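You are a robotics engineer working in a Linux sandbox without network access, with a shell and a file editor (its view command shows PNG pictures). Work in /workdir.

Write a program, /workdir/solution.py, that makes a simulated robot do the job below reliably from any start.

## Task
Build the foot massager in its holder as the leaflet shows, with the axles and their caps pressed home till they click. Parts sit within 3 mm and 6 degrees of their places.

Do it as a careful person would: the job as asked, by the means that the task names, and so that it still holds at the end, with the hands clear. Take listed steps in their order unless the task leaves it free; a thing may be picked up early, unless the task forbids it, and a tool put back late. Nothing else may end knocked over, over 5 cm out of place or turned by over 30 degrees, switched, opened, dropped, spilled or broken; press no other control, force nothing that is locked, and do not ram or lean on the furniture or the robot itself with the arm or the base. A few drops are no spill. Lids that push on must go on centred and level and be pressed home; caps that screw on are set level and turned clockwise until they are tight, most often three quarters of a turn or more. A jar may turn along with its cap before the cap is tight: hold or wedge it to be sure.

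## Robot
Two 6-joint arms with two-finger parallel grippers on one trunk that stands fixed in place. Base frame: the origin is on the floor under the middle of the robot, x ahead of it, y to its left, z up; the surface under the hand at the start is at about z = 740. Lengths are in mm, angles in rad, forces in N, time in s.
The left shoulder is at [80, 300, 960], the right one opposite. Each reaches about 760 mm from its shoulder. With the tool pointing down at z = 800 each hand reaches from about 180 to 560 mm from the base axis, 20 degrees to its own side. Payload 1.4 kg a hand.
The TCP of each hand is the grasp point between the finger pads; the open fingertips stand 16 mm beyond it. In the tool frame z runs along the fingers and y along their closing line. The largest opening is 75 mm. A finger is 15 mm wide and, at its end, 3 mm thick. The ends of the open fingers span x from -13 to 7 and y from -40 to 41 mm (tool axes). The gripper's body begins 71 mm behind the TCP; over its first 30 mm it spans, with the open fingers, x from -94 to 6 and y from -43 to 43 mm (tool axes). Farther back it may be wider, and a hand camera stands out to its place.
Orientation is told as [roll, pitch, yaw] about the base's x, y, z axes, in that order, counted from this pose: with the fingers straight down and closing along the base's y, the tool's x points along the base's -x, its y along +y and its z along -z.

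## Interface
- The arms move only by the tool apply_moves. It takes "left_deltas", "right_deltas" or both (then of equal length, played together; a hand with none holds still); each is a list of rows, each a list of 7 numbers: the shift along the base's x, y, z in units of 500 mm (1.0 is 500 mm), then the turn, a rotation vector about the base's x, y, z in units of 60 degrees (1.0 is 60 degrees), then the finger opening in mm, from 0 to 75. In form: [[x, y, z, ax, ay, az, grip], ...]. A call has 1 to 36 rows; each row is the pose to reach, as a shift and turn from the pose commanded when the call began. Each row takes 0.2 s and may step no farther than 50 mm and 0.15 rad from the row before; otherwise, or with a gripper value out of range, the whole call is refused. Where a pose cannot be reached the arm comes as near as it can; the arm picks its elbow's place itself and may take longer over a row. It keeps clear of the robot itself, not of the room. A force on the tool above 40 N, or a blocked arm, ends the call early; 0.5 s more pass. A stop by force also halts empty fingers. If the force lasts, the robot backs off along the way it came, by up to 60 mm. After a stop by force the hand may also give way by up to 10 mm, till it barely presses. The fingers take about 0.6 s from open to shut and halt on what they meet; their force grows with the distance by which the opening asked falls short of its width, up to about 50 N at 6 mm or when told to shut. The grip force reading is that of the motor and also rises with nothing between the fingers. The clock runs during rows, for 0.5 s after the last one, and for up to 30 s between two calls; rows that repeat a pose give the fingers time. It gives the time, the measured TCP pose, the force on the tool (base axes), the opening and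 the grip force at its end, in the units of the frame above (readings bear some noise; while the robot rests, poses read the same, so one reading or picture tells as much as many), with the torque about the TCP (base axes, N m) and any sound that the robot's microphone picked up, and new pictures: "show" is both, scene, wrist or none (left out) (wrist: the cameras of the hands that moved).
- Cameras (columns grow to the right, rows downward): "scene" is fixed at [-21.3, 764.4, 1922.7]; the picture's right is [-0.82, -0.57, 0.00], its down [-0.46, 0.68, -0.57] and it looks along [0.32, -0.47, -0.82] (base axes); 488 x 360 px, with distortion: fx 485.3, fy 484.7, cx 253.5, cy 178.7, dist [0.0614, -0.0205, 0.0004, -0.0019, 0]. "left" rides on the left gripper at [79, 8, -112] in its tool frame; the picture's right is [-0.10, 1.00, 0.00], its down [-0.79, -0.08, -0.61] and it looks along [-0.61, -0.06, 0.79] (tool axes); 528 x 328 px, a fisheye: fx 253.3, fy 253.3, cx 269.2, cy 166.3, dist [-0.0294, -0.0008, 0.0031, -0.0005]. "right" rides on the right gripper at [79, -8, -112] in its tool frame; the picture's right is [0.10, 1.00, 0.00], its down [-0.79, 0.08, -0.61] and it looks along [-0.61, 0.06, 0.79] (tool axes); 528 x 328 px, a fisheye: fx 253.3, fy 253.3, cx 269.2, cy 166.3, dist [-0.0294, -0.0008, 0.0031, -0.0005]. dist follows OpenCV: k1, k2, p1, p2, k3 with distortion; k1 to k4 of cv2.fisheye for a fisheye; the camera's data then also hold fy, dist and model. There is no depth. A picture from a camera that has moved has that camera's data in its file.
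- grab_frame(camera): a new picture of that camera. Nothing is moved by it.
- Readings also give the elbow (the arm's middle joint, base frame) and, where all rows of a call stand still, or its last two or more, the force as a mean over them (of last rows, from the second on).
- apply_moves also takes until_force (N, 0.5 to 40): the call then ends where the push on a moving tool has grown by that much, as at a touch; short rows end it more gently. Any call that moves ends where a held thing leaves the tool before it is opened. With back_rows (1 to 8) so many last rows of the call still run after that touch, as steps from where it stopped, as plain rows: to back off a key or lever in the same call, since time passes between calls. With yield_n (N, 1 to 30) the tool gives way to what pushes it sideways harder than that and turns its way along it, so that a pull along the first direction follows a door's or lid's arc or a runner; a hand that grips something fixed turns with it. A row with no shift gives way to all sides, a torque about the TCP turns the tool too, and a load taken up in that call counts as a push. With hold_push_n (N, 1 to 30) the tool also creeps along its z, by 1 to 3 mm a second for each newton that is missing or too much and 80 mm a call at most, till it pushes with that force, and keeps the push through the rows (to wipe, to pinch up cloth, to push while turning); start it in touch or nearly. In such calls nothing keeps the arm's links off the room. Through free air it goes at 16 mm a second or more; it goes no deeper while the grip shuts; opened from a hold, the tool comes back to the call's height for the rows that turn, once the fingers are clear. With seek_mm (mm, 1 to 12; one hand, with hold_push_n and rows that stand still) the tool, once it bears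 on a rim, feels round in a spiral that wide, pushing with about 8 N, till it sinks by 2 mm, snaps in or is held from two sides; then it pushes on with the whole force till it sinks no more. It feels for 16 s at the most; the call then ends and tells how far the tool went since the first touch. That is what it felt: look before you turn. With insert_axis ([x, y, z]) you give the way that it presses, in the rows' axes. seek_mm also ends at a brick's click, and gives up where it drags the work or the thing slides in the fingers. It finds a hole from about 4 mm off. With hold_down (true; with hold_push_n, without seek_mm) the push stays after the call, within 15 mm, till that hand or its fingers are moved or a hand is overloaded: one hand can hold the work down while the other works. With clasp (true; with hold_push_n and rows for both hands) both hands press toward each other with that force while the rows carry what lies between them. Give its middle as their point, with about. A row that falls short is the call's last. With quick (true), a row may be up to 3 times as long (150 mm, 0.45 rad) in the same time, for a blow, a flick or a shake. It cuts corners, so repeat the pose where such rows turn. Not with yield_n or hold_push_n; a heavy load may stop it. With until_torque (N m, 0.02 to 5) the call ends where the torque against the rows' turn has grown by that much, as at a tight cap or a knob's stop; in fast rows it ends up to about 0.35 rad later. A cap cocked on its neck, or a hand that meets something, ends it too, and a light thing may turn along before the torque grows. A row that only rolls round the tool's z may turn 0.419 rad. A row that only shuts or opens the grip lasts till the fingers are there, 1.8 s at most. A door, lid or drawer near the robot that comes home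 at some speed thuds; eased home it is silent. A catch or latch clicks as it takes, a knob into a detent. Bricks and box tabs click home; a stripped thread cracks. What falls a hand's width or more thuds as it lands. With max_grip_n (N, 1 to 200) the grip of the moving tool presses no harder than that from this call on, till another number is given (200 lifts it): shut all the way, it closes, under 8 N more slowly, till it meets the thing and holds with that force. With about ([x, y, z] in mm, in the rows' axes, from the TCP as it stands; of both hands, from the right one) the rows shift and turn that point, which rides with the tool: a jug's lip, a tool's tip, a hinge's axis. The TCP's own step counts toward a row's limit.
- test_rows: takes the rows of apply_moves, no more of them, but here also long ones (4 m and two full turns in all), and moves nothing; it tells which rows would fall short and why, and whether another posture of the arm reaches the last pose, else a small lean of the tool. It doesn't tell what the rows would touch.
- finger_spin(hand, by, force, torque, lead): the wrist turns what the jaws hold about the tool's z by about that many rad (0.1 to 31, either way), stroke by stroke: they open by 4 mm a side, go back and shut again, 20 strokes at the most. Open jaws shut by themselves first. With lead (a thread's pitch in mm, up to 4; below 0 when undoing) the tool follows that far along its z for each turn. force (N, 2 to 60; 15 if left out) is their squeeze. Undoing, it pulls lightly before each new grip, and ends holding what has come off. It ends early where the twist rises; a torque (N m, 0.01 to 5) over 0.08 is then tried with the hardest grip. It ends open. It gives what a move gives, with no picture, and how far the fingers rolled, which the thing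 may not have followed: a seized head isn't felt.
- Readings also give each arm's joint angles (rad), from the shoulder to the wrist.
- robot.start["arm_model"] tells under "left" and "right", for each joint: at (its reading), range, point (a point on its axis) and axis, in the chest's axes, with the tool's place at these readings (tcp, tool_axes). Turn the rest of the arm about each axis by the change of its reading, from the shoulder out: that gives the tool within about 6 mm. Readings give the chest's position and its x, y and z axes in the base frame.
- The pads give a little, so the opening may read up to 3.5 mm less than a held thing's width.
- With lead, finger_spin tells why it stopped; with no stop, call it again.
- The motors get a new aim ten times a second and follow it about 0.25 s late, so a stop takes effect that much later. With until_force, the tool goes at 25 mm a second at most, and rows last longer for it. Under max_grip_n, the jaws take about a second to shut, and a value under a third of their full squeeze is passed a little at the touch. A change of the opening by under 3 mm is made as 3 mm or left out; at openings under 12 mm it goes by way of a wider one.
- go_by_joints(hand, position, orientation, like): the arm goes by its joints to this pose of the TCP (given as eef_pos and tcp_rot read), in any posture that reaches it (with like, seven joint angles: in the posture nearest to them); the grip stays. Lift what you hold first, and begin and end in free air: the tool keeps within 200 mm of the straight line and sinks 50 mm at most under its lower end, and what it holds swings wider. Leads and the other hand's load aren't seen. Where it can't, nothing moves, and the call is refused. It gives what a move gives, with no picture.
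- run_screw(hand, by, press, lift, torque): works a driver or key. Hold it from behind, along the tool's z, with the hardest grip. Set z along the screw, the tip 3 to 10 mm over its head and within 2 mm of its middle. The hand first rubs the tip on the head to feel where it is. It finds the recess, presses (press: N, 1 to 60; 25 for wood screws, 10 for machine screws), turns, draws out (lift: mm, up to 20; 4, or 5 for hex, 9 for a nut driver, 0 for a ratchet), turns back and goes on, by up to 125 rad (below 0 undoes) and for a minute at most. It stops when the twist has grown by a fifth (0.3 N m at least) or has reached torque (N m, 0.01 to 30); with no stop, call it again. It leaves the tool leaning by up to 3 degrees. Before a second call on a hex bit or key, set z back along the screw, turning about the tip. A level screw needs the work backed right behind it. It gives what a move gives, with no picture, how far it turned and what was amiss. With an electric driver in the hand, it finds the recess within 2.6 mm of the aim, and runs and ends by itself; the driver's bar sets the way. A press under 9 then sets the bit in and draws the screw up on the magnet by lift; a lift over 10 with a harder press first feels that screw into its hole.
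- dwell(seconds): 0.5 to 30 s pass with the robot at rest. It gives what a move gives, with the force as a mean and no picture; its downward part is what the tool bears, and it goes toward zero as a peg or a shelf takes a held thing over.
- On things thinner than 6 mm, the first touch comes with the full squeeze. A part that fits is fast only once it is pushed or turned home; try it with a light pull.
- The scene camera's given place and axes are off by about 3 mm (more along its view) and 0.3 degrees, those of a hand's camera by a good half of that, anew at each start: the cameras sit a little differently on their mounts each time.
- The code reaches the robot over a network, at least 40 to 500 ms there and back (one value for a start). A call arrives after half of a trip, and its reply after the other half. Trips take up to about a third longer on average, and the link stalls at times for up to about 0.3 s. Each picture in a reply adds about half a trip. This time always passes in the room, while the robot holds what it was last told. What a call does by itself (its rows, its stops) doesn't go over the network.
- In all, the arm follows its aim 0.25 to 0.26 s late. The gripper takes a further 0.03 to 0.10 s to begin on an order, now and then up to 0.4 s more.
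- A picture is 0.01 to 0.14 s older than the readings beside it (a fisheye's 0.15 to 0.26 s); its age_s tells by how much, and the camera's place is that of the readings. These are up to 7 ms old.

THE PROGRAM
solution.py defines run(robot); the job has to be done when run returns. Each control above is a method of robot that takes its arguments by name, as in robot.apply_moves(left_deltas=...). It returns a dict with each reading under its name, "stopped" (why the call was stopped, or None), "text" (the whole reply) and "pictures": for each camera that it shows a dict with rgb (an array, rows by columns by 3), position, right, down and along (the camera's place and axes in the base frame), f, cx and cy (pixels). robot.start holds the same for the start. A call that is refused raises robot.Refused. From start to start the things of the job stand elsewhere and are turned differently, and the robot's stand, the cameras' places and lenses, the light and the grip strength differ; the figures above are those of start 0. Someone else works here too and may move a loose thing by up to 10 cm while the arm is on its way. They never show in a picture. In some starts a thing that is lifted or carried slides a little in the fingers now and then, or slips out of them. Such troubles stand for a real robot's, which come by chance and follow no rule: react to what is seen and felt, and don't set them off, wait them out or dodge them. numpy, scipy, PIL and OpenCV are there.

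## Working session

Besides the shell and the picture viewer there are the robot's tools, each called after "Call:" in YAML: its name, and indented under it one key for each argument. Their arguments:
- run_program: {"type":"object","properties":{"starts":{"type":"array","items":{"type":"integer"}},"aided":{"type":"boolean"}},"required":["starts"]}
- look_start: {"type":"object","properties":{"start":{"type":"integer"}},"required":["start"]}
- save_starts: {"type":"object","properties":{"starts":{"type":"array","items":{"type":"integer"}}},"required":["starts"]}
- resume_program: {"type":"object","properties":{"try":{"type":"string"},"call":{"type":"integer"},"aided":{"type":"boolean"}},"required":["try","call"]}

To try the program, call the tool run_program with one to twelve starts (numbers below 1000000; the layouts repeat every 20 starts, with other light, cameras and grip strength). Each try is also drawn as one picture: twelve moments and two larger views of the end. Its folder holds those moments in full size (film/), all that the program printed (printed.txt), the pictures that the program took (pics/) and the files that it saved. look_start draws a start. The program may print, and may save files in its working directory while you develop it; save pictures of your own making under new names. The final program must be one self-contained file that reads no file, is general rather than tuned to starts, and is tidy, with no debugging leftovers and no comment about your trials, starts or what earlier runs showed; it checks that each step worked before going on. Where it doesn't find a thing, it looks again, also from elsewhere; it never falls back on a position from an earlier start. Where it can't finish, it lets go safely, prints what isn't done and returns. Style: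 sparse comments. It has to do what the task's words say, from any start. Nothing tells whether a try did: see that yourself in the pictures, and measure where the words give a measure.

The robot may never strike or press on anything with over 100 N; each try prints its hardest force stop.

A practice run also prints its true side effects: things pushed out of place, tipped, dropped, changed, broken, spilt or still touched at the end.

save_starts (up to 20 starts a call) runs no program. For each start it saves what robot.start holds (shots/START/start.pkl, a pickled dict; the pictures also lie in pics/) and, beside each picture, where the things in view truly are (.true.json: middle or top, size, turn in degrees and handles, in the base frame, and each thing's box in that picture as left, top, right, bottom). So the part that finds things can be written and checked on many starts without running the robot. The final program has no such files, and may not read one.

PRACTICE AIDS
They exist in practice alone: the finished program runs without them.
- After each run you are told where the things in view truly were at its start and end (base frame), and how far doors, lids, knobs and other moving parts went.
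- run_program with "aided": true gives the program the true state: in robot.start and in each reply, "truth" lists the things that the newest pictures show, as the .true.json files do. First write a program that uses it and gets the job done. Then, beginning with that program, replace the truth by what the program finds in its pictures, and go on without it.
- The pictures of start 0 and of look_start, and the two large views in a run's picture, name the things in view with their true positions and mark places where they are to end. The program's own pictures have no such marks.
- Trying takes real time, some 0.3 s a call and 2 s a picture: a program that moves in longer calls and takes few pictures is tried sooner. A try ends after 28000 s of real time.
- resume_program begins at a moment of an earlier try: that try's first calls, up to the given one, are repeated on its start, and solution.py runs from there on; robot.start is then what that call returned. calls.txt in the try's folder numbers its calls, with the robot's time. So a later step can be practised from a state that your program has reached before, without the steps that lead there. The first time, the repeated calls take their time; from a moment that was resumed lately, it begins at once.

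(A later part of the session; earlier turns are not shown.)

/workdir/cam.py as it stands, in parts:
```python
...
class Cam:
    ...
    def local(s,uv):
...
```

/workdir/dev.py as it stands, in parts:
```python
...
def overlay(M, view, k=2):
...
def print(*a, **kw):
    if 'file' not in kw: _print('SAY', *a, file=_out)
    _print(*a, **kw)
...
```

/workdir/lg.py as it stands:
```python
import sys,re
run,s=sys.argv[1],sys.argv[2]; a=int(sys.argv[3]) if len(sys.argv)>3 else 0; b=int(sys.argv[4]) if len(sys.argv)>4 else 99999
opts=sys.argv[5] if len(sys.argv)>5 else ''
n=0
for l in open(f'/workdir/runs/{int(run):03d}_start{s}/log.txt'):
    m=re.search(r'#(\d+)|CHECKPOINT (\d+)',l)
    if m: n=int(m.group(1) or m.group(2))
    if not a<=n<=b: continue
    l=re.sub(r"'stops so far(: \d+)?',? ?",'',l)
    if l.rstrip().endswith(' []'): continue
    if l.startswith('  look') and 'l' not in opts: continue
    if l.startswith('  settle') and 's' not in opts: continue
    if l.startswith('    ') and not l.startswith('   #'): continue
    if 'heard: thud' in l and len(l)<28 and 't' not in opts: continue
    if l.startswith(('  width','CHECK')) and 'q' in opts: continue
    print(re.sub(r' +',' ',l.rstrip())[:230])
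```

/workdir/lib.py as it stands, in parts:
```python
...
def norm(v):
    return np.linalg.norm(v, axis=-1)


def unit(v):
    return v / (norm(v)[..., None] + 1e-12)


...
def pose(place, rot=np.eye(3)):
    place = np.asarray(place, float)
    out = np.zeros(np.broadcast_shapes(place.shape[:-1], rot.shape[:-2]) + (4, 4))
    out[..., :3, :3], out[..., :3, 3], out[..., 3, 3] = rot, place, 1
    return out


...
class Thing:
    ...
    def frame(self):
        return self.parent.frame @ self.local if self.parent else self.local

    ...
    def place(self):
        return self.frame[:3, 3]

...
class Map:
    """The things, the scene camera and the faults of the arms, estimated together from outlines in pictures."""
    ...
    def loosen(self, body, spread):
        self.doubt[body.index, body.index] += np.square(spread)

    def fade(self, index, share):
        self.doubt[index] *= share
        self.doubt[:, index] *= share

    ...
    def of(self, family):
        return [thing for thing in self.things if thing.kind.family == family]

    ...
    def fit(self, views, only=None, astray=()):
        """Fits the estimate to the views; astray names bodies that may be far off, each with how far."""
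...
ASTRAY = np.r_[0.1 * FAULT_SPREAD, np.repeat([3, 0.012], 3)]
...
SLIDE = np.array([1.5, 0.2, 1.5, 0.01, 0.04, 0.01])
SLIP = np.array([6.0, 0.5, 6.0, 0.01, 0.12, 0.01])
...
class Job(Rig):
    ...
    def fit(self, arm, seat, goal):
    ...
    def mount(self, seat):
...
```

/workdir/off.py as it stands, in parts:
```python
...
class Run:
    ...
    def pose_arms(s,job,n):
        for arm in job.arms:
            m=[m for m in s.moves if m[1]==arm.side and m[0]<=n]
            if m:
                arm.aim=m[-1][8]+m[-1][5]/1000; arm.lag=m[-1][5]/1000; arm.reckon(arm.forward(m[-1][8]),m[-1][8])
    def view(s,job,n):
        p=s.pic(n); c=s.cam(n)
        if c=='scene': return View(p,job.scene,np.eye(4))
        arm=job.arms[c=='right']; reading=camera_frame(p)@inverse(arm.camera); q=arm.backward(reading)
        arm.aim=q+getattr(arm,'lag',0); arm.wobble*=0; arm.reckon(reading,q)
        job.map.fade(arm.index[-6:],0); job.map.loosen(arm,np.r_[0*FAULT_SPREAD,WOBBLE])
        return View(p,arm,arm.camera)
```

View /tmp/a.png

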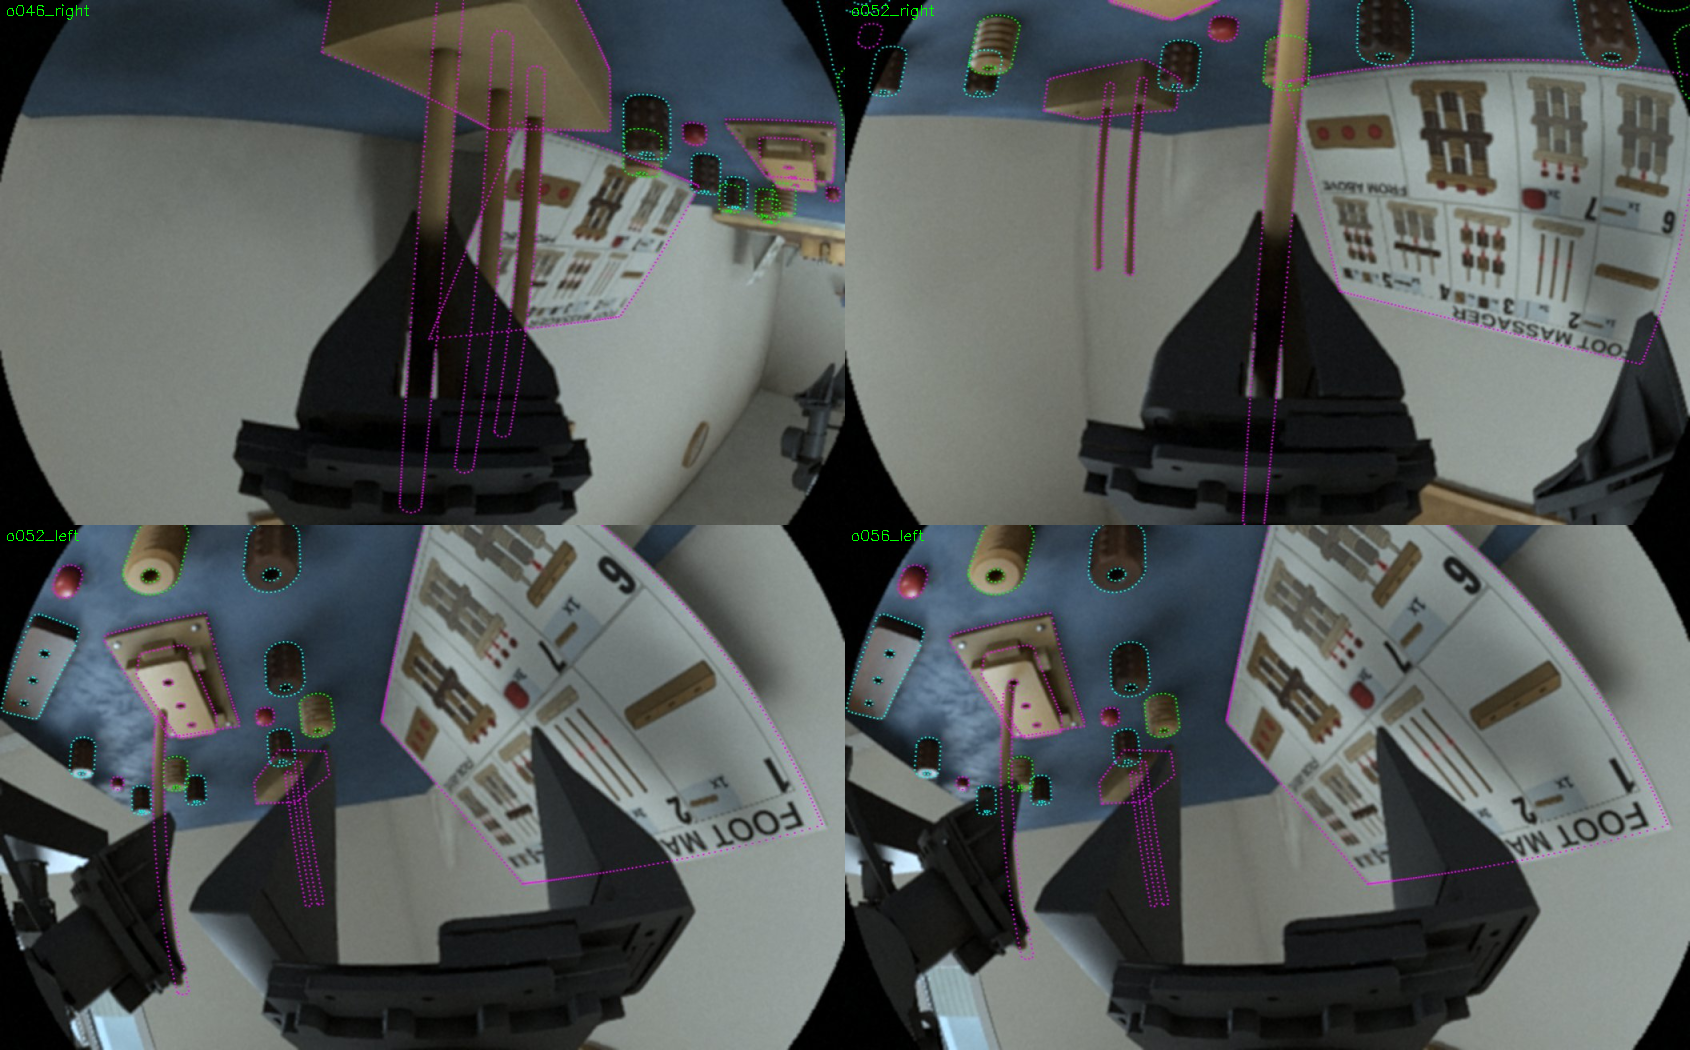

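```bash
cd /workdir && python3 lg.py 26 32 24 330 q | cut -c1-150 | grep -v "registered \(left\|right\)" | head -60; for s in 28 30 31 33; do echo == $s; python3 lg.py 26 $s 24 260 q | grep -v "registered \(left\|right\)" | sed '/seated/q' | cut -c1-120 | grep -v "PLAN\|MAP\|heard"; done
```

```text
SURVEY #24 {'holder': 1, 'stand': 1, 'board': 2, 'roller': 12, 'cap': 3, 'axle': 3, 'leaflet': 1} 6
PLAN #25 the axle at -14 mm over hole 3 right [ 628. -434. 748.] [ 0.69 0.52 -0.5 ]
 registered thing [-0.7 -0.5 -0.3] [5.4 2.1 1.7]
 dipped #50 [ 0.1 1.4 -3.5] [0.1 1.4] F [-1.7 -2.3 2. ]
 #56 ['heard: snap']
 pressed #57 True [34] [ 1.7 1.7 -13.8] [1.7 1.7] 0.6 F [ 1. 0.3 -1.3]
PLAN #60 the axle at -14 mm over hole 2 right [ 638. -387. 748.] [ 0.7 0.5 -0.5]
 registered thing [-6.5 0.9 2.6] [-0.2 -2.1 0.2]
 dipped #80 [ 1.7 -2.1 5.7] [ 1.7 -2.1] F [-4.9 -0.2 6. ]
 pressed #85 False [36] [ 2.2 -2.8 6.4] [ 2.2 -2.8] 1.1 F [ 0.4 -1.2 2.2]
 registered thing [-0.2 0.2 -1.7] [-0.4 0.3 -0.7]
 dipped #96 [-0.8 0.3 1.8] [-0.8 0.3] F [-5.4 -1.2 5.6]
 pressed #101 False [36] [-1. -0.1 -1.8] [-1. -0.1] 0.6 F [-2.3 -0.6 0.2]
 registered thing [-12.5 0.5 5.3] [ 1.3 -3.7 -0.8]
 dipped #163 [0.4 1.3 0. ] [0.4 1.3] F [-2.8 -1. 6.1]
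 pressed #168 False [36] [ 0.1 1.1 -0.2] [0.1 1.1] 0.9 F [ 1.4 -0.5 1.3]
 registered thing [-12.1 1. 5.4] [ 1.8 -4.4 1.2]
 dipped #234 [-1.2 0.8 -1.6] [-1.2 0.8] F [-4.4 -0.7 4.6]
 pressed #239 False [36] [-0.8 0.5 -1.3] [-0.8 0.5] 0.6 F [-1.7 0.1 1.1]
SAY Trying again: the axle at -14 mm over hole 2 does not go on.
 registered thing [-0.8 0.2 1.8] [-2.5 0.1 -3.6]
 dipped #277 [-0.6 3.3 -7.1] [-0.6 3.3] F [-1.2 -0.1 0.4]
 #284 ['heard: snap']
 pressed #285 True [36] [ -2.4 3. -14.8] [-2.4 3. ] 0.7 F [-1.9 1.1 -0.1]
PLAN #288 the axle at -14 mm over hole 1 right [ 650. -341. 748.] [ 0.85 0.16 -0.5 ]
 registered thing [-4. 0.6 -0.8] [ 1.5 0.2 -0.4]
 dipped #317 [-0.4 0.4 -3.7] [-0.4 0.4] F [-6.3 -0.4 3.9]
 #323 ['heard: snap']
 pressed #324 True [40] [ -0.2 0.2 -13.1] [-0.2 0.2] 0.3 F [ 1. -0.3 -1.1]
 seated [-0.8 -0.6 0.2]0.8 [-0.7 -2.1 1.5]1.0 [-1.4 5.5 -0.6]1.0
== 28
SURVEY #24 {'holder': 1, 'stand': 1, 'board': 2, 'roller': 12, 'cap': 3, 'axle': 3, 'leaflet': 1} 6
 registered thing [ 8.3 0.6 -0.9] [-0.9 1.2 -0. ]
 dipped #57 [ 0.2 0.4 -2. ] [0.2 0.4] F [-3.6 1.4 5.5]
 pressed #65 True [40] [ -1.9 2.8 -10.3] [-1.9 2.8] 0.8 F [ 0.6 -4.1 1.1]
 registered thing [-6.2 1. -2.9] [-2.4 -1.9 0.7]
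 dipped #99 [-0.2 0.1 -3.4] [-0.2 0.1] F [-2.2 1.6 5.9]
 pressed #107 True [42] [ -2. 3. -12.5] [-2. 3.] 0.9 F [ 0.8 -5.6 2.3]
 registered thing [-0.1 -0.6 0.3] [ 6.5 -1.8 1.6]
 dipped #142 [ 0.9 -0.1 -3.5] [ 0.9 -0.1] F [-0.9 1.5 4.2]
 pressed #150 True [42] [ -0. 1.3 -13.2] [-0. 1.3] 0.8 F [-0.1 -1.9 -0.8]
 seated [-0.2 -0.6 0.3]1.0 [ 2.4 4.5 -0.2]0.9 [-0.7 1. 0.4]1.0
== 30
SURVEY #24 {'holder': 1, 'stand': 1, 'board': 2, 'roller': 12, 'cap': 3, 'axle': 3, 'leaflet': 1} 6
ASIDE ribbed roller [ 581. -115. 740.]
RELAY leave [245. 135. 740.]
 registered thing [-2.1 -0.6 -2.8] [-1. -2.7 -0.6]
 dipped #65 [ 1.3 0.6 -3.6] [1.3 0.6] F [-4.3 1. 3.3]
 pressed #72 True [42] [ -0.5 0.8 -13.3] [-0.5 0.8] 0.7 F [-3. 0.9 -0.7]
 registered thing [-4.2 0.1 -3.2] [-0.6 1.5 -2. ]
 dipped #95 [ 0.6 -0.2 -1.2] [ 0.6 -0.2] F [-5.9 -1.4 6.7]
 pressed #103 True [42] [ -1.8 0.5 -12.1] [-1.8 0.5] 0.6 F [-3.6 1.3 -1.2]
 registered thing [-0.9 0.1 -0.7] [-0.3 -1.5 0.5]
 dipped #128 [-0.3 1.1 -4. ] [-0.3 1.1] F [-3.8 0.8 3.9]
 pressed #135 True [42] [ -0.1 0.2 -13.1] [-0.1 0.2] 0.9 F [ 0. 1.1 -0.4]
 seated [ 2. -1.5 0.1]0.9 [ 0.1 -5. 0.1]1.0 [ 1.2 -6.5 0.6]0.9
== 31
SURVEY #24 {'holder': 1, 'stand': 1, 'board': 2, 'roller': 12, 'cap': 3, 'axle': 3, 'leaflet': 1} 6
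ASIDE ribbed roller [618. 141. 740.]
RELAY leave [560. 360. 740.]
 registered thing [-3. -0.1 -1.3] [ 0.9 -0.7 1.1]
 dipped #66 [ 0.1 0.2 -2.2] [0.1 0.2] F [-2.8 0.3 5.3]
 pressed #73 True [42] [ 0.6 0.4 -13.6] [0.6 0.4] 0.4 F [ 1.8 0. -0.2]
 dipped #101 [-0.1 0.5 -3.1] [-0.1 0.5] F [-2.5 1.7 5.1]
 pressed #108 True [42] [ -1.4 0.8 -12.5] [-1.4 0.8] 0.9 F [ 1.2 -0.9 0.6]
 dipped #142 [ 2.3 0.4 -1.9] [2.3 0.4] F [-2.4 3.4 5.6]
 pressed #147 False [42] [ 3.3 2.7 -2.4] [3.3 2.7] 1.2 F [-1.1 0.7 -0.3]
 registered thing [-1.5 -0.6 0.2] [ 2.7 -1.9 0.3]
 dipped #171 [ 0.4 0.3 -4. ] [0.4 0.3] F [-1.9 2.5 4.5]
 pressed #178 True [42] [ -0.8 0.7 -13.6] [-0.8 0.7] 0.9 F [ 2.7 -7.8 1.9]
 seated [-0.8 -1.3 -0. ]1.0 [-0.9 -0.6 0.1]0.9 [-0.3 -1.2 -0. ]0.8
== 33
 registered thing [-0.1 -0.6 -2.7] [-0.7 -0.3 -0.8]
 dipped #46 [-0.7 -0.1 -0.5] [-0.7 -0.1] F [-2.9 -1.4 5. ]
 pressed #53 True [42] [ 0.9 0.1 -9.9] [0.9 0.1] 0.8 F [-0.7 -1.1 -0.1]
 registered thing [-1.8 0.6 -2.9] [-0.2 -0.9 -0.3]
 dipped #84 [-0.3 0.3 -4.3] [-0.3 0.3] F [-4.3 2. 3.4]
 pressed #90 True [42] [ -1.7 -0.2 -13.9] [-1.7 -0.2] 1.1 F [ 0.3 0.6 -0.7]
 registered thing [-2. 0.4 2.9] [-2.3 -1.5 -0.9]
 dipped #124 [-0.2 0.3 -3.5] [-0.2 0.3] F [-3.7 0.8 4.5]
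 pressed #132 True [42] [ -0.6 0.6 -13.8] [-0.6 0.6] 1.3 F [-2.4 0.9 -0.9]
 seated [ 3.1 -0.9 0.2]0.7 [ 1.7 -0.4 0.3]0.9 [ 0.4 -1. -0. ]1.0
```

```bash
cd /workdir && cat > t11.py <<'EOF'
from off import *
R=Run(26,24)
job=R.job(52); R.pose_arms(job,52); arm=job.arms[1]
part=min(job.map.of('axle'),key=lambda t:norm(t.place[:2]-[508,-449]))
z=unit(np.array([-50,0.4,-27.4])); part.parent,part.local=arm,pose([87.2,-0.1,55.5],np.c_[np.cross([0,1,0],z),[0,1,0],z]); arm.load=part; arm.width=9
job.map.fade(part.index,0); job.map.loosen(part,SLIDE)
vs=[R.view(job,51),R.view(job,52)]
_t=Map.trace
def trace(self,view,thing,doubt,slack):
    o=_t(self,view,thing,doubt,slack)
    if thing is part and o:
        rows,sl,off,c=o; al=sl[:,:3]@thing.frame[:3,2]
        big=np.abs(al)>0.15
        print(view.mount.side,slack,len(off),c,'along',(thing.local[:3,3]@z).round(1),'slopes',np.abs(al[~big]).mean().round(3),al[big].round(1),off[big].round(1))
    return o
Map.trace=trace
job.map.fit(vs,astray=[(a,ASTRAY) for a in job.arms]+[(part,SLIP)])
print(part.local[:3,3],part.local[:3,2]*57,part.support,part.local[:3,3]@z)
cv2.imwrite('/tmp/a.png',overlay(job.map,vs[1],4)[300:1300,200:900])
EOF
python3 t11.py
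```

```text
right 3.0 103 182 along -100.9 slopes 0.007 [] []
left 3.0 20 20 along -100.9 slopes 0.012 [] []
right 3.0 98 185 along -92.1 slopes 0.007 [-0.4 -0.7] [0.5 0.6]
left 3.0 22 26 along -92.1 slopes 0.018 [-0.5] [-0.1]
right 2.2 89 185 along -93.1 slopes 0.007 [-0.4 -0.7] [0.2 0.7]
left 2.2 20 24 along -93.1 slopes 0.014 [] []
right 1.8 91 185 along -93.7 slopes 0.008 [] []
left 1.8 21 25 along -93.7 slopes 0.02 [] []
[82.12 -0.11 50.37] [-49.74   0.36 -27.83] 0.8 -96.21718407823447
```

```bash
cd /workdir && for s in 28 30 31 32 33; do echo == $s; python3 lg.py 26 $s 24 2000 q | grep -v "registered \(left\|right\)" | sed '1,/seated/d' | awk '/PLAN/{printf "\n%s %s:", $2,$4; next} /registered/{gsub(/registered thing/,"R"); printf "%s", $0; next} /dipped/{sub(/F.*/,""); sub(/dipped #[0-9]+/,"d"); printf "%s",$0; next} /trued/{sub(/F.*/,""); sub(/trued #[0-9]+/,"T"); printf "%s",$0; next} /seated/{sub(/.*tips/," tips"); printf "%s",$0; next} {printf "%s", $0}' | sed 's/\[ /[/g; s/ \]/]/g; s/  */ /g' | cut -c1-420; done 2>&1 | grep -v "^$" | head -64
```

```text
== 28
#157 ribbed: R [2.7 0.2 -1.4] [1.5 -1.7 3.7] d [0.7 -0.4 -17.6] [1.1 0.6] T 1 [1.3 0.6] 
#184 knobbed: d [-0.7 0.5 -19.6] [2.3 3.4] T 14 [2.7 2.8] 
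#234 ribbed: d [0. 0.2 -17.3] [0.3 1.4] T 2 [-0.3 0.8] tips [-1.6 0.9] [0.9 2.5] [-2.1 0.8]
#266 knobbed: R [-0.4 -0.2 -0.8] [-0.9 -0.3 1.8] d [-0.8 0.3 -17.3] [-1. 0.8] T 3 [-0.5 1.5] 
#295 ribbed: R [-0.5 -0.3 2.3] [0.2 -1.5 -3.] d [-0.2 0.4 -17.8] [1.2 1.8] T 7 [-0.2 1.4] 
#337 knobbed: R [-1.9 -0.5 0.7] [3.2 -1.8 2.3] d [-0.1 0.2 -19.4] [-1.4 0.9] T 7 [-0.1 0.4] tips [-4.3 1.4] [-3. 1.4] [-1.4 2.3]
#373 middle: #376 ["left hand out of reach, approached as far as the arm can: row 2 (row 2: the arm would meet the robot's body; short by 9.0 mm and 0.0 rad)"]SAY Trying again: the left arm was stopped (out of reach).
#379 middle: R [0. 0.3 2.2] [1.9 -0.2 -0.6] d [0.4 -1. -20.] [-1.4 2.] T 10 [0.3 1.2] tips [-2.3 0.] [-1.1 -0.3] [0.3 0.5]
#417 knobbed: R [1. -0.2 0.7] [3.9 8.8 6.7] d [-2.2 -2.8 -15.3] [-1.5 -1.3] T 4 [0.3 1.8] 
#453 ribbed: R [-2. 0. 3.2] [-0.6 -5.6 -1.7] d [-1. 0.5 -18.] [-0.8 1.] T 5 [-0.9 0.6] 
#488 knobbed: R [-4.2 -0.2 3.7] [-0. -5.8 -0.7] d [-1.1 0.7 -17.1] [-3.6 1.3] T 5 [-0. 0.1] tips [-0.4 -0.9] [-0.7 -1.1] [-0.1 -1.]
#525 ribbed: d [-0.4 0.6 -21.8] [-0.1 0.] T 4 [0.9 0.9] 
#554 knobbed: R [-2.1 -1.9 2.] [-0.2 -0.8 0.3] d [-1.2 0.5 -17.4] [-0.8 -0.1] T 2 [0.4 0.4] 
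#584 ribbed: MAP #588 -rib[266. 233.]SAY Trying again: the ribbed roller is not where it was. MAP #590 +rib[267. 234.]
#590 ribbed: R [-2.3 -0.2 4.2] [-0.6 -1.8 -1.9] d [0.4 0.1 -17.9] [-0.6 0.6] tips [-0.5 -0.5] [-0.7 1.6] [-0.4 -0.6]
#620 end: R [-0. 0.5 8.5] [-0.9 1.3 2.2] d [-0.5 -0.7 -18.5] [-0.9 -0.2] T 4 [0.5 0.9] tips [0.7 1.] [0.7 -0.2] [1. -0.6]
#652 cap: R [-0.8 1.2 -4.3] [-2.3 0.2 -2.] d [-0.3 -0.3 -8.] [1.2 0.2] d [-0.5 -0.3 -7.4] [1.1 0.4] #680 ['heard: snap'] pressed #681 True [32] [-1.7 0.2 -8.3] [-0.1 0.9] 0.8 F [0.3 0.5 0.1] R [10.4 0.9 -17.5] [-1. -0.3 -0.7]
#686 cap: R [2.1 0.7 -2.8] [0.5 0.9 1.] d [-1.4 -0.9 -8.] [-0.5 -0.7] T 2 [0.1 -1.2] d [0.1 -1.2 -7.2] [0.1 -1.2] #718 ['heard: snap'] pressed #719 True [30] [0.9 -1. -8.6] [0.9 -1.] 0.7 F [1.8 -1.1 0.7]
#724 cap: R [-0.8 0.3 -1.4] [-0.6 0. -0.7] d [-0.6 -0.4 -8.] [-0. 0.4] d [-0.9 -0.2 -7.3] [-0.3 0.4] #748 ['heard: snap'] pressed #749 True [30] [-2.2 -1. -7.5] [-1.6 -0.4] 0.6 F [1.4 0.6 0.9] tips [0.1 1.7] [-0.4 0.8] [0.1 -0.1]SAY DONEEND wall 1961 cpu 124
== 30
 MAP #142 +rib[443. -495.] -rib[475. -411.]
#142 ribbed: R [-1.1 -0.1 3.] [0.1 -6.8 -2.4] d [0.8 -0.1 -17.6] [-1.5 0.] T 8 [-0.9 0.1] 
#175 knobbed: R [-1.8 0.3 3.3] [0.9 -2. -0.8] d [0.6 -0.2 -17.4] [-0.3 0.3] T 5 [1. 0.6] 
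#209 ribbed: R [-2.3 -0.1 4.2] [-0.3 -3.7 -1.1] d [-0.4 0.3 -17.7] [1. 2.8] T 6 [1.1 0.7] tips [-0.6 -1.3] [1.3 1.6] [1.6 1.8]
#244 knobbed: d [1.6 0.2 -17.9] [2.6 -0.1] T 6 [1.1 0.9] 
#280 ribbed: R [-0.2 0.1 1.7] [-0.9 -0.5 0.7] d [0.7 -0.4 -20.] [0.8 -0.7] T 7 [1. 0.7] 
#311 knobbed: R [-0.7 0.4 2.2] [-0.7 -3.9 -2.9] d [0.5 0.9 -18.2] [-0.7 -0.3] T 4 [-0.1 0.3] tips [0.1 -0.6] [0.1 1.3] [3. 0.7]
#345 middle: R [-2.8 -0.6 0.3] [-0.5 -1.3 2.3] d [-0.5 -0.7 -19.3] [-0.4 0.9] T 6 [0.4 0.5] tips [0.1 2.3] [-0.1 0.9] [0.3 1.2]
#384 knobbed: d [-1. -1.9 -18.6] [-0.7 -0.5] T 5 [0.4 0.7] 
#412 ribbed: R [-0.8 -0.7 -0.1] [0.4 -4.3 1.8] d [2.2 0.8 -19.5] [2. 1.9] T 6 [0.4 0.2] 
#443 knobbed: R [-1.2 -0. 2.7] [2.9 -3.2 1.] d [0.3 -0.5 -17.3] [-0.4 0.6] tips [-0.8 0.2] [0.1 0.8] [0.5 0.7]
#471 ribbed: R [-0.7 -0.3 2.1] [5.7 0.2 3.] d [0.4 -0.4 -19.9] [2.5 -0.2] T 11 [0.2 0.] 
#523 knobbed: R [-0.9 0.2 3.6] [3.7 -0.1 1.8] d [-0.3 0.1 -17.4] [0.1 0.6] T 3 [1. 0.2] 
#551 ribbed: R [-2.2 -0.3 4.4] [-0.5 -4.7 -0.8] d [0.1 -0.4 -17.8] [-1.6 -1.1] T 5 [-0. 0.] tips [1.2 -1.1] [1.4 -0.3] [1.6 -0.5]
#586 end: d [0.6 -0.5 -17.1] [1.1 -0.6] T 7 [-0.4 -0.2] tips [-0.1 -1.7] [-1. -1.2] [-0.2 -0.4]
#630 cap: R [3.1 -1.1 -3.4] [1.1 0.3 1.1] d [0.4 -3.3 -1.5] [1.5 -1.3] R [5.4 -0.5 -9.1] [-0.3 0.1 -0.2] d [2.2 -2.6 -2.1] [2.9 -2.7] d [0.8 -2.3 -1.4] [1.7 -5.1] d [-0. -3.2 -2.7] [0.9 -7.6] SAY Trying again: the cap at 201 mm over hole 3 does not go on. d [2.1 -4.9 -1.5] [2.7 -12.1] d [-0. -0.7 -7.3] [1.3 -9.6] T 7 [0.6 -0.7] d [0.6 -0.7 -7.1] [0.6 -0.7] #740 ['heard: snap'] pressed #741 True [30] [2. 0.7 -9.] [2. 
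#747 cap: R [-0.2 0.1 2.1] [0.3 -0.2 -0.] d [0.5 0.1 -7.5] [-0.7 0.2] d [1. 0.7 -7.6] [-0.3 0.6] #774 ['heard: snap'] pressed #775 True [30] [2.5 1. -8.1] [1.2 0.9] 1.1 F [0. 0.3 -1.2] R [4.6 -1.7 -6.6] [0.5 -0.2 1.] T 5 [0.6 -1.2] 
#785 cap: d [1.1 -1.5 -8.2] [-0. -1.6] T 1 [0.5 -0.9] d [0.5 -0.9 -7.4] [0.5 -0.9] #813 ['heard: snap'] pressed #814 True [34] [-0.1 -0.5 -8.1] [-0.1 -0.5] 0.5 F [2.1 0.5 2.3] R [-8.9 -1.8 7.8] [0.3 -0. 0.2] T 14 [-1.1 -2.] tips [-0.9 -1.1] [-1.1 -1.4] [-1.2 -1.1]SAY DONEEND wall 2939 cpu 133
== 31
#185 ribbed: d [-0.3 0. -18.6] [0.3 -0.3] T 2 [0.1 0.9] 
#211 knobbed: R [2. -0.4 -4.1] [-1.9 2.1 -3.1] d [-0.5 0.2 -18.6] [-0.4 -0.6] T 4 [-0. -0.1] 
#240 ribbed: R [0.3 0.2 -0.2] [4.4 -5.1 4.7] d [1. 0.2 -18.] [2.8 3.9] T 6 [0.4 -0.5] tips [-0.6 -0.6] [-1.6 -0.7] [0.8 -1.1]
#273 knobbed: R [2.9 0.7 -1.2] [2.8 12.2 -0.4] d [0.1 0.2 -17.2] [1.1 -0.6] T 3 [-0.1 0.6] 
#303 ribbed: R [1.1 0.2 -0.7] [2.9 -5.3 0.7] d [-0.4 -0.8 -19.4] [-1.7 -1.6] T 4 [-0.1 -0.4] 
#334 knobbed: d [0.1 0.3 -23.3] [0.1 0.] T 5 [0.4 0.6] tips [-0.9 -0.3] [-0.3 -1.1] [1.2 -1.6]
#369 middle: d [0.2 0.8 -20.1] [0.5 0.2] T 5 [1.5 0.2] tips [-1.2 -1.2] [-1.5 -1.] [-0.9 0.6]
#403 knobbed: R [0.2 -0.4 3.1] [0.2 4.9 0.4] d [-0.2 0.2 -18.2] [-0.2 1.1] T 4 [-0.8 1.3] 
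#431 ribbed: R [1.3 1. -0.2] [0.1 -1. 0.8] d [0.1 -0.4 -17.9] [0.3 0.5] 
#460 knobbed: R [0.9 -0.2 -2.6] [0.2 -3.6 -1.1] d [0.4 0.4 -19.7] [-0.5 -0.1] T 4 [-0.4 0.8] tips [-0.5 -1.1] [0. -0.9] [-0.5 -0.8]
#497 ribbed: d [-0.3 0.3 -19.] [-0.4 0.8] T 3 [1.2 0.6] 
#524 knobbed: R [-2.5 0.5 10.8] [-1.1 -1.7 0.1] d [-0.6 0.4 -21.8] [-1. -1.3] T 14 [-0.8 0.7] 
#579 ribbed: R [-0.6 -0.6 1.9] [-0.6 -2.1 -2.6] d [-0.4 -0. -19.3] [0.5 0.4] T 4 [0.6 0.1] tips [-0.5 -2.] [-1.8 -1.4] [-1.3 -1.]
#633 end: R [-0.3 -1. 4.4] [1.3 -0.3 -1.6] d [0.7 0.1 -18.8] [0.4 -0.2] T 8 [0.9 0.1] tips [0. -1.2] [-0.5 -0.6] [-0.2 -0.]
#674 cap: d [-0.2 -1.9 -8.3] [0.4 -3.5] T 3 [-0.1 -0.9] d [-0. -0.7 -7.3] [-0. -0.7] #707 ['heard: snap'] pressed #708 True [34] [0.3 -0.4 -8.5] [0.3 -0.4] 0.2 F [-0.8 -0.1 -0.3] R [10. 0.1 -14.7] [0.9 -0.2 1.4] T 1 [0.1 -1.2] 
#714 cap: R [-0.5 -0.3 2.2] [-0.3 0.1 -0.4] d [0.1 -0.3 -5.5] [-0.1 -0.9] d [-0.7 1. -7.6] [-0.8 0.3] #741 ['heard: snap'] pressed #742 True [32] [-0.3 1.4 -8.9] [-0.4 0.7] 1.5 F [-1.1 -0.3 -0.7]
#747 cap: R [-3. 0.1 5.3] [0.9 0. 1.] d [-0.2 0.4 -8.] [-0.4 -0.6] T 1 [-0.8 -0.] d [-0.4 0. -7.9] [-0.4 0.] #775 ['heard: snap'] pressed #776 True [34] [-0.6 -0.2 -8.9] [-0.6 -0.2] 0.4 F [-2.3 0.8 -2.1] R [7.5 -0.2 -11.1] [0.8 -0.1 0.8] tips [-0.6 -1.2] [-0.6 -0.8] [-0.4 -0.5]SAY DONEEND wall 2695 cpu 131
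== 32
#331 ribbed: R [-2.2 0.2 3.8] [-4.9 -0.9 -6.] d [0.2 0. -19.1] [0.5 0.5] 
#362 knobbed: d [-0.1 0.5 -17.4] [-2. 4.] T 4 [0. 0.1] 
#390 ribbed: R [-0.5 -0.2 3.6] [-0.3 4. 0.4] d [0. 0.5 -17.7] [-0.6 0.4] T 2 [-0.9 0.4] tips [-1.2 1.] [-3. 0.2] [-2.2 -0.1]
#422 knobbed: R [-2.7 -0.2 2.8] [-0.4 -2.6 -1.4] d [-0.2 -0. -17.8] [-1.5 0.2] T 2 [-0.6 0.3] 
#453 ribbed: R [-1.3 -0.5 4.1] [-1.6 -1.3 -1.7] d [-0.4 -0.2 -18.9] [-2.3 0.1] T 2 [-0.5 0.2] 
#476 knobbed: R [1.6 -0.1 -2.6] [-1.2 4.5 -1.3] d [-0.9 -0.6 -18.4] [-1. -0.] T 3 [-0.6 -0.1] tips [0.7 0.9] [-0.4 -1.3] [-1.3 0.9]
```

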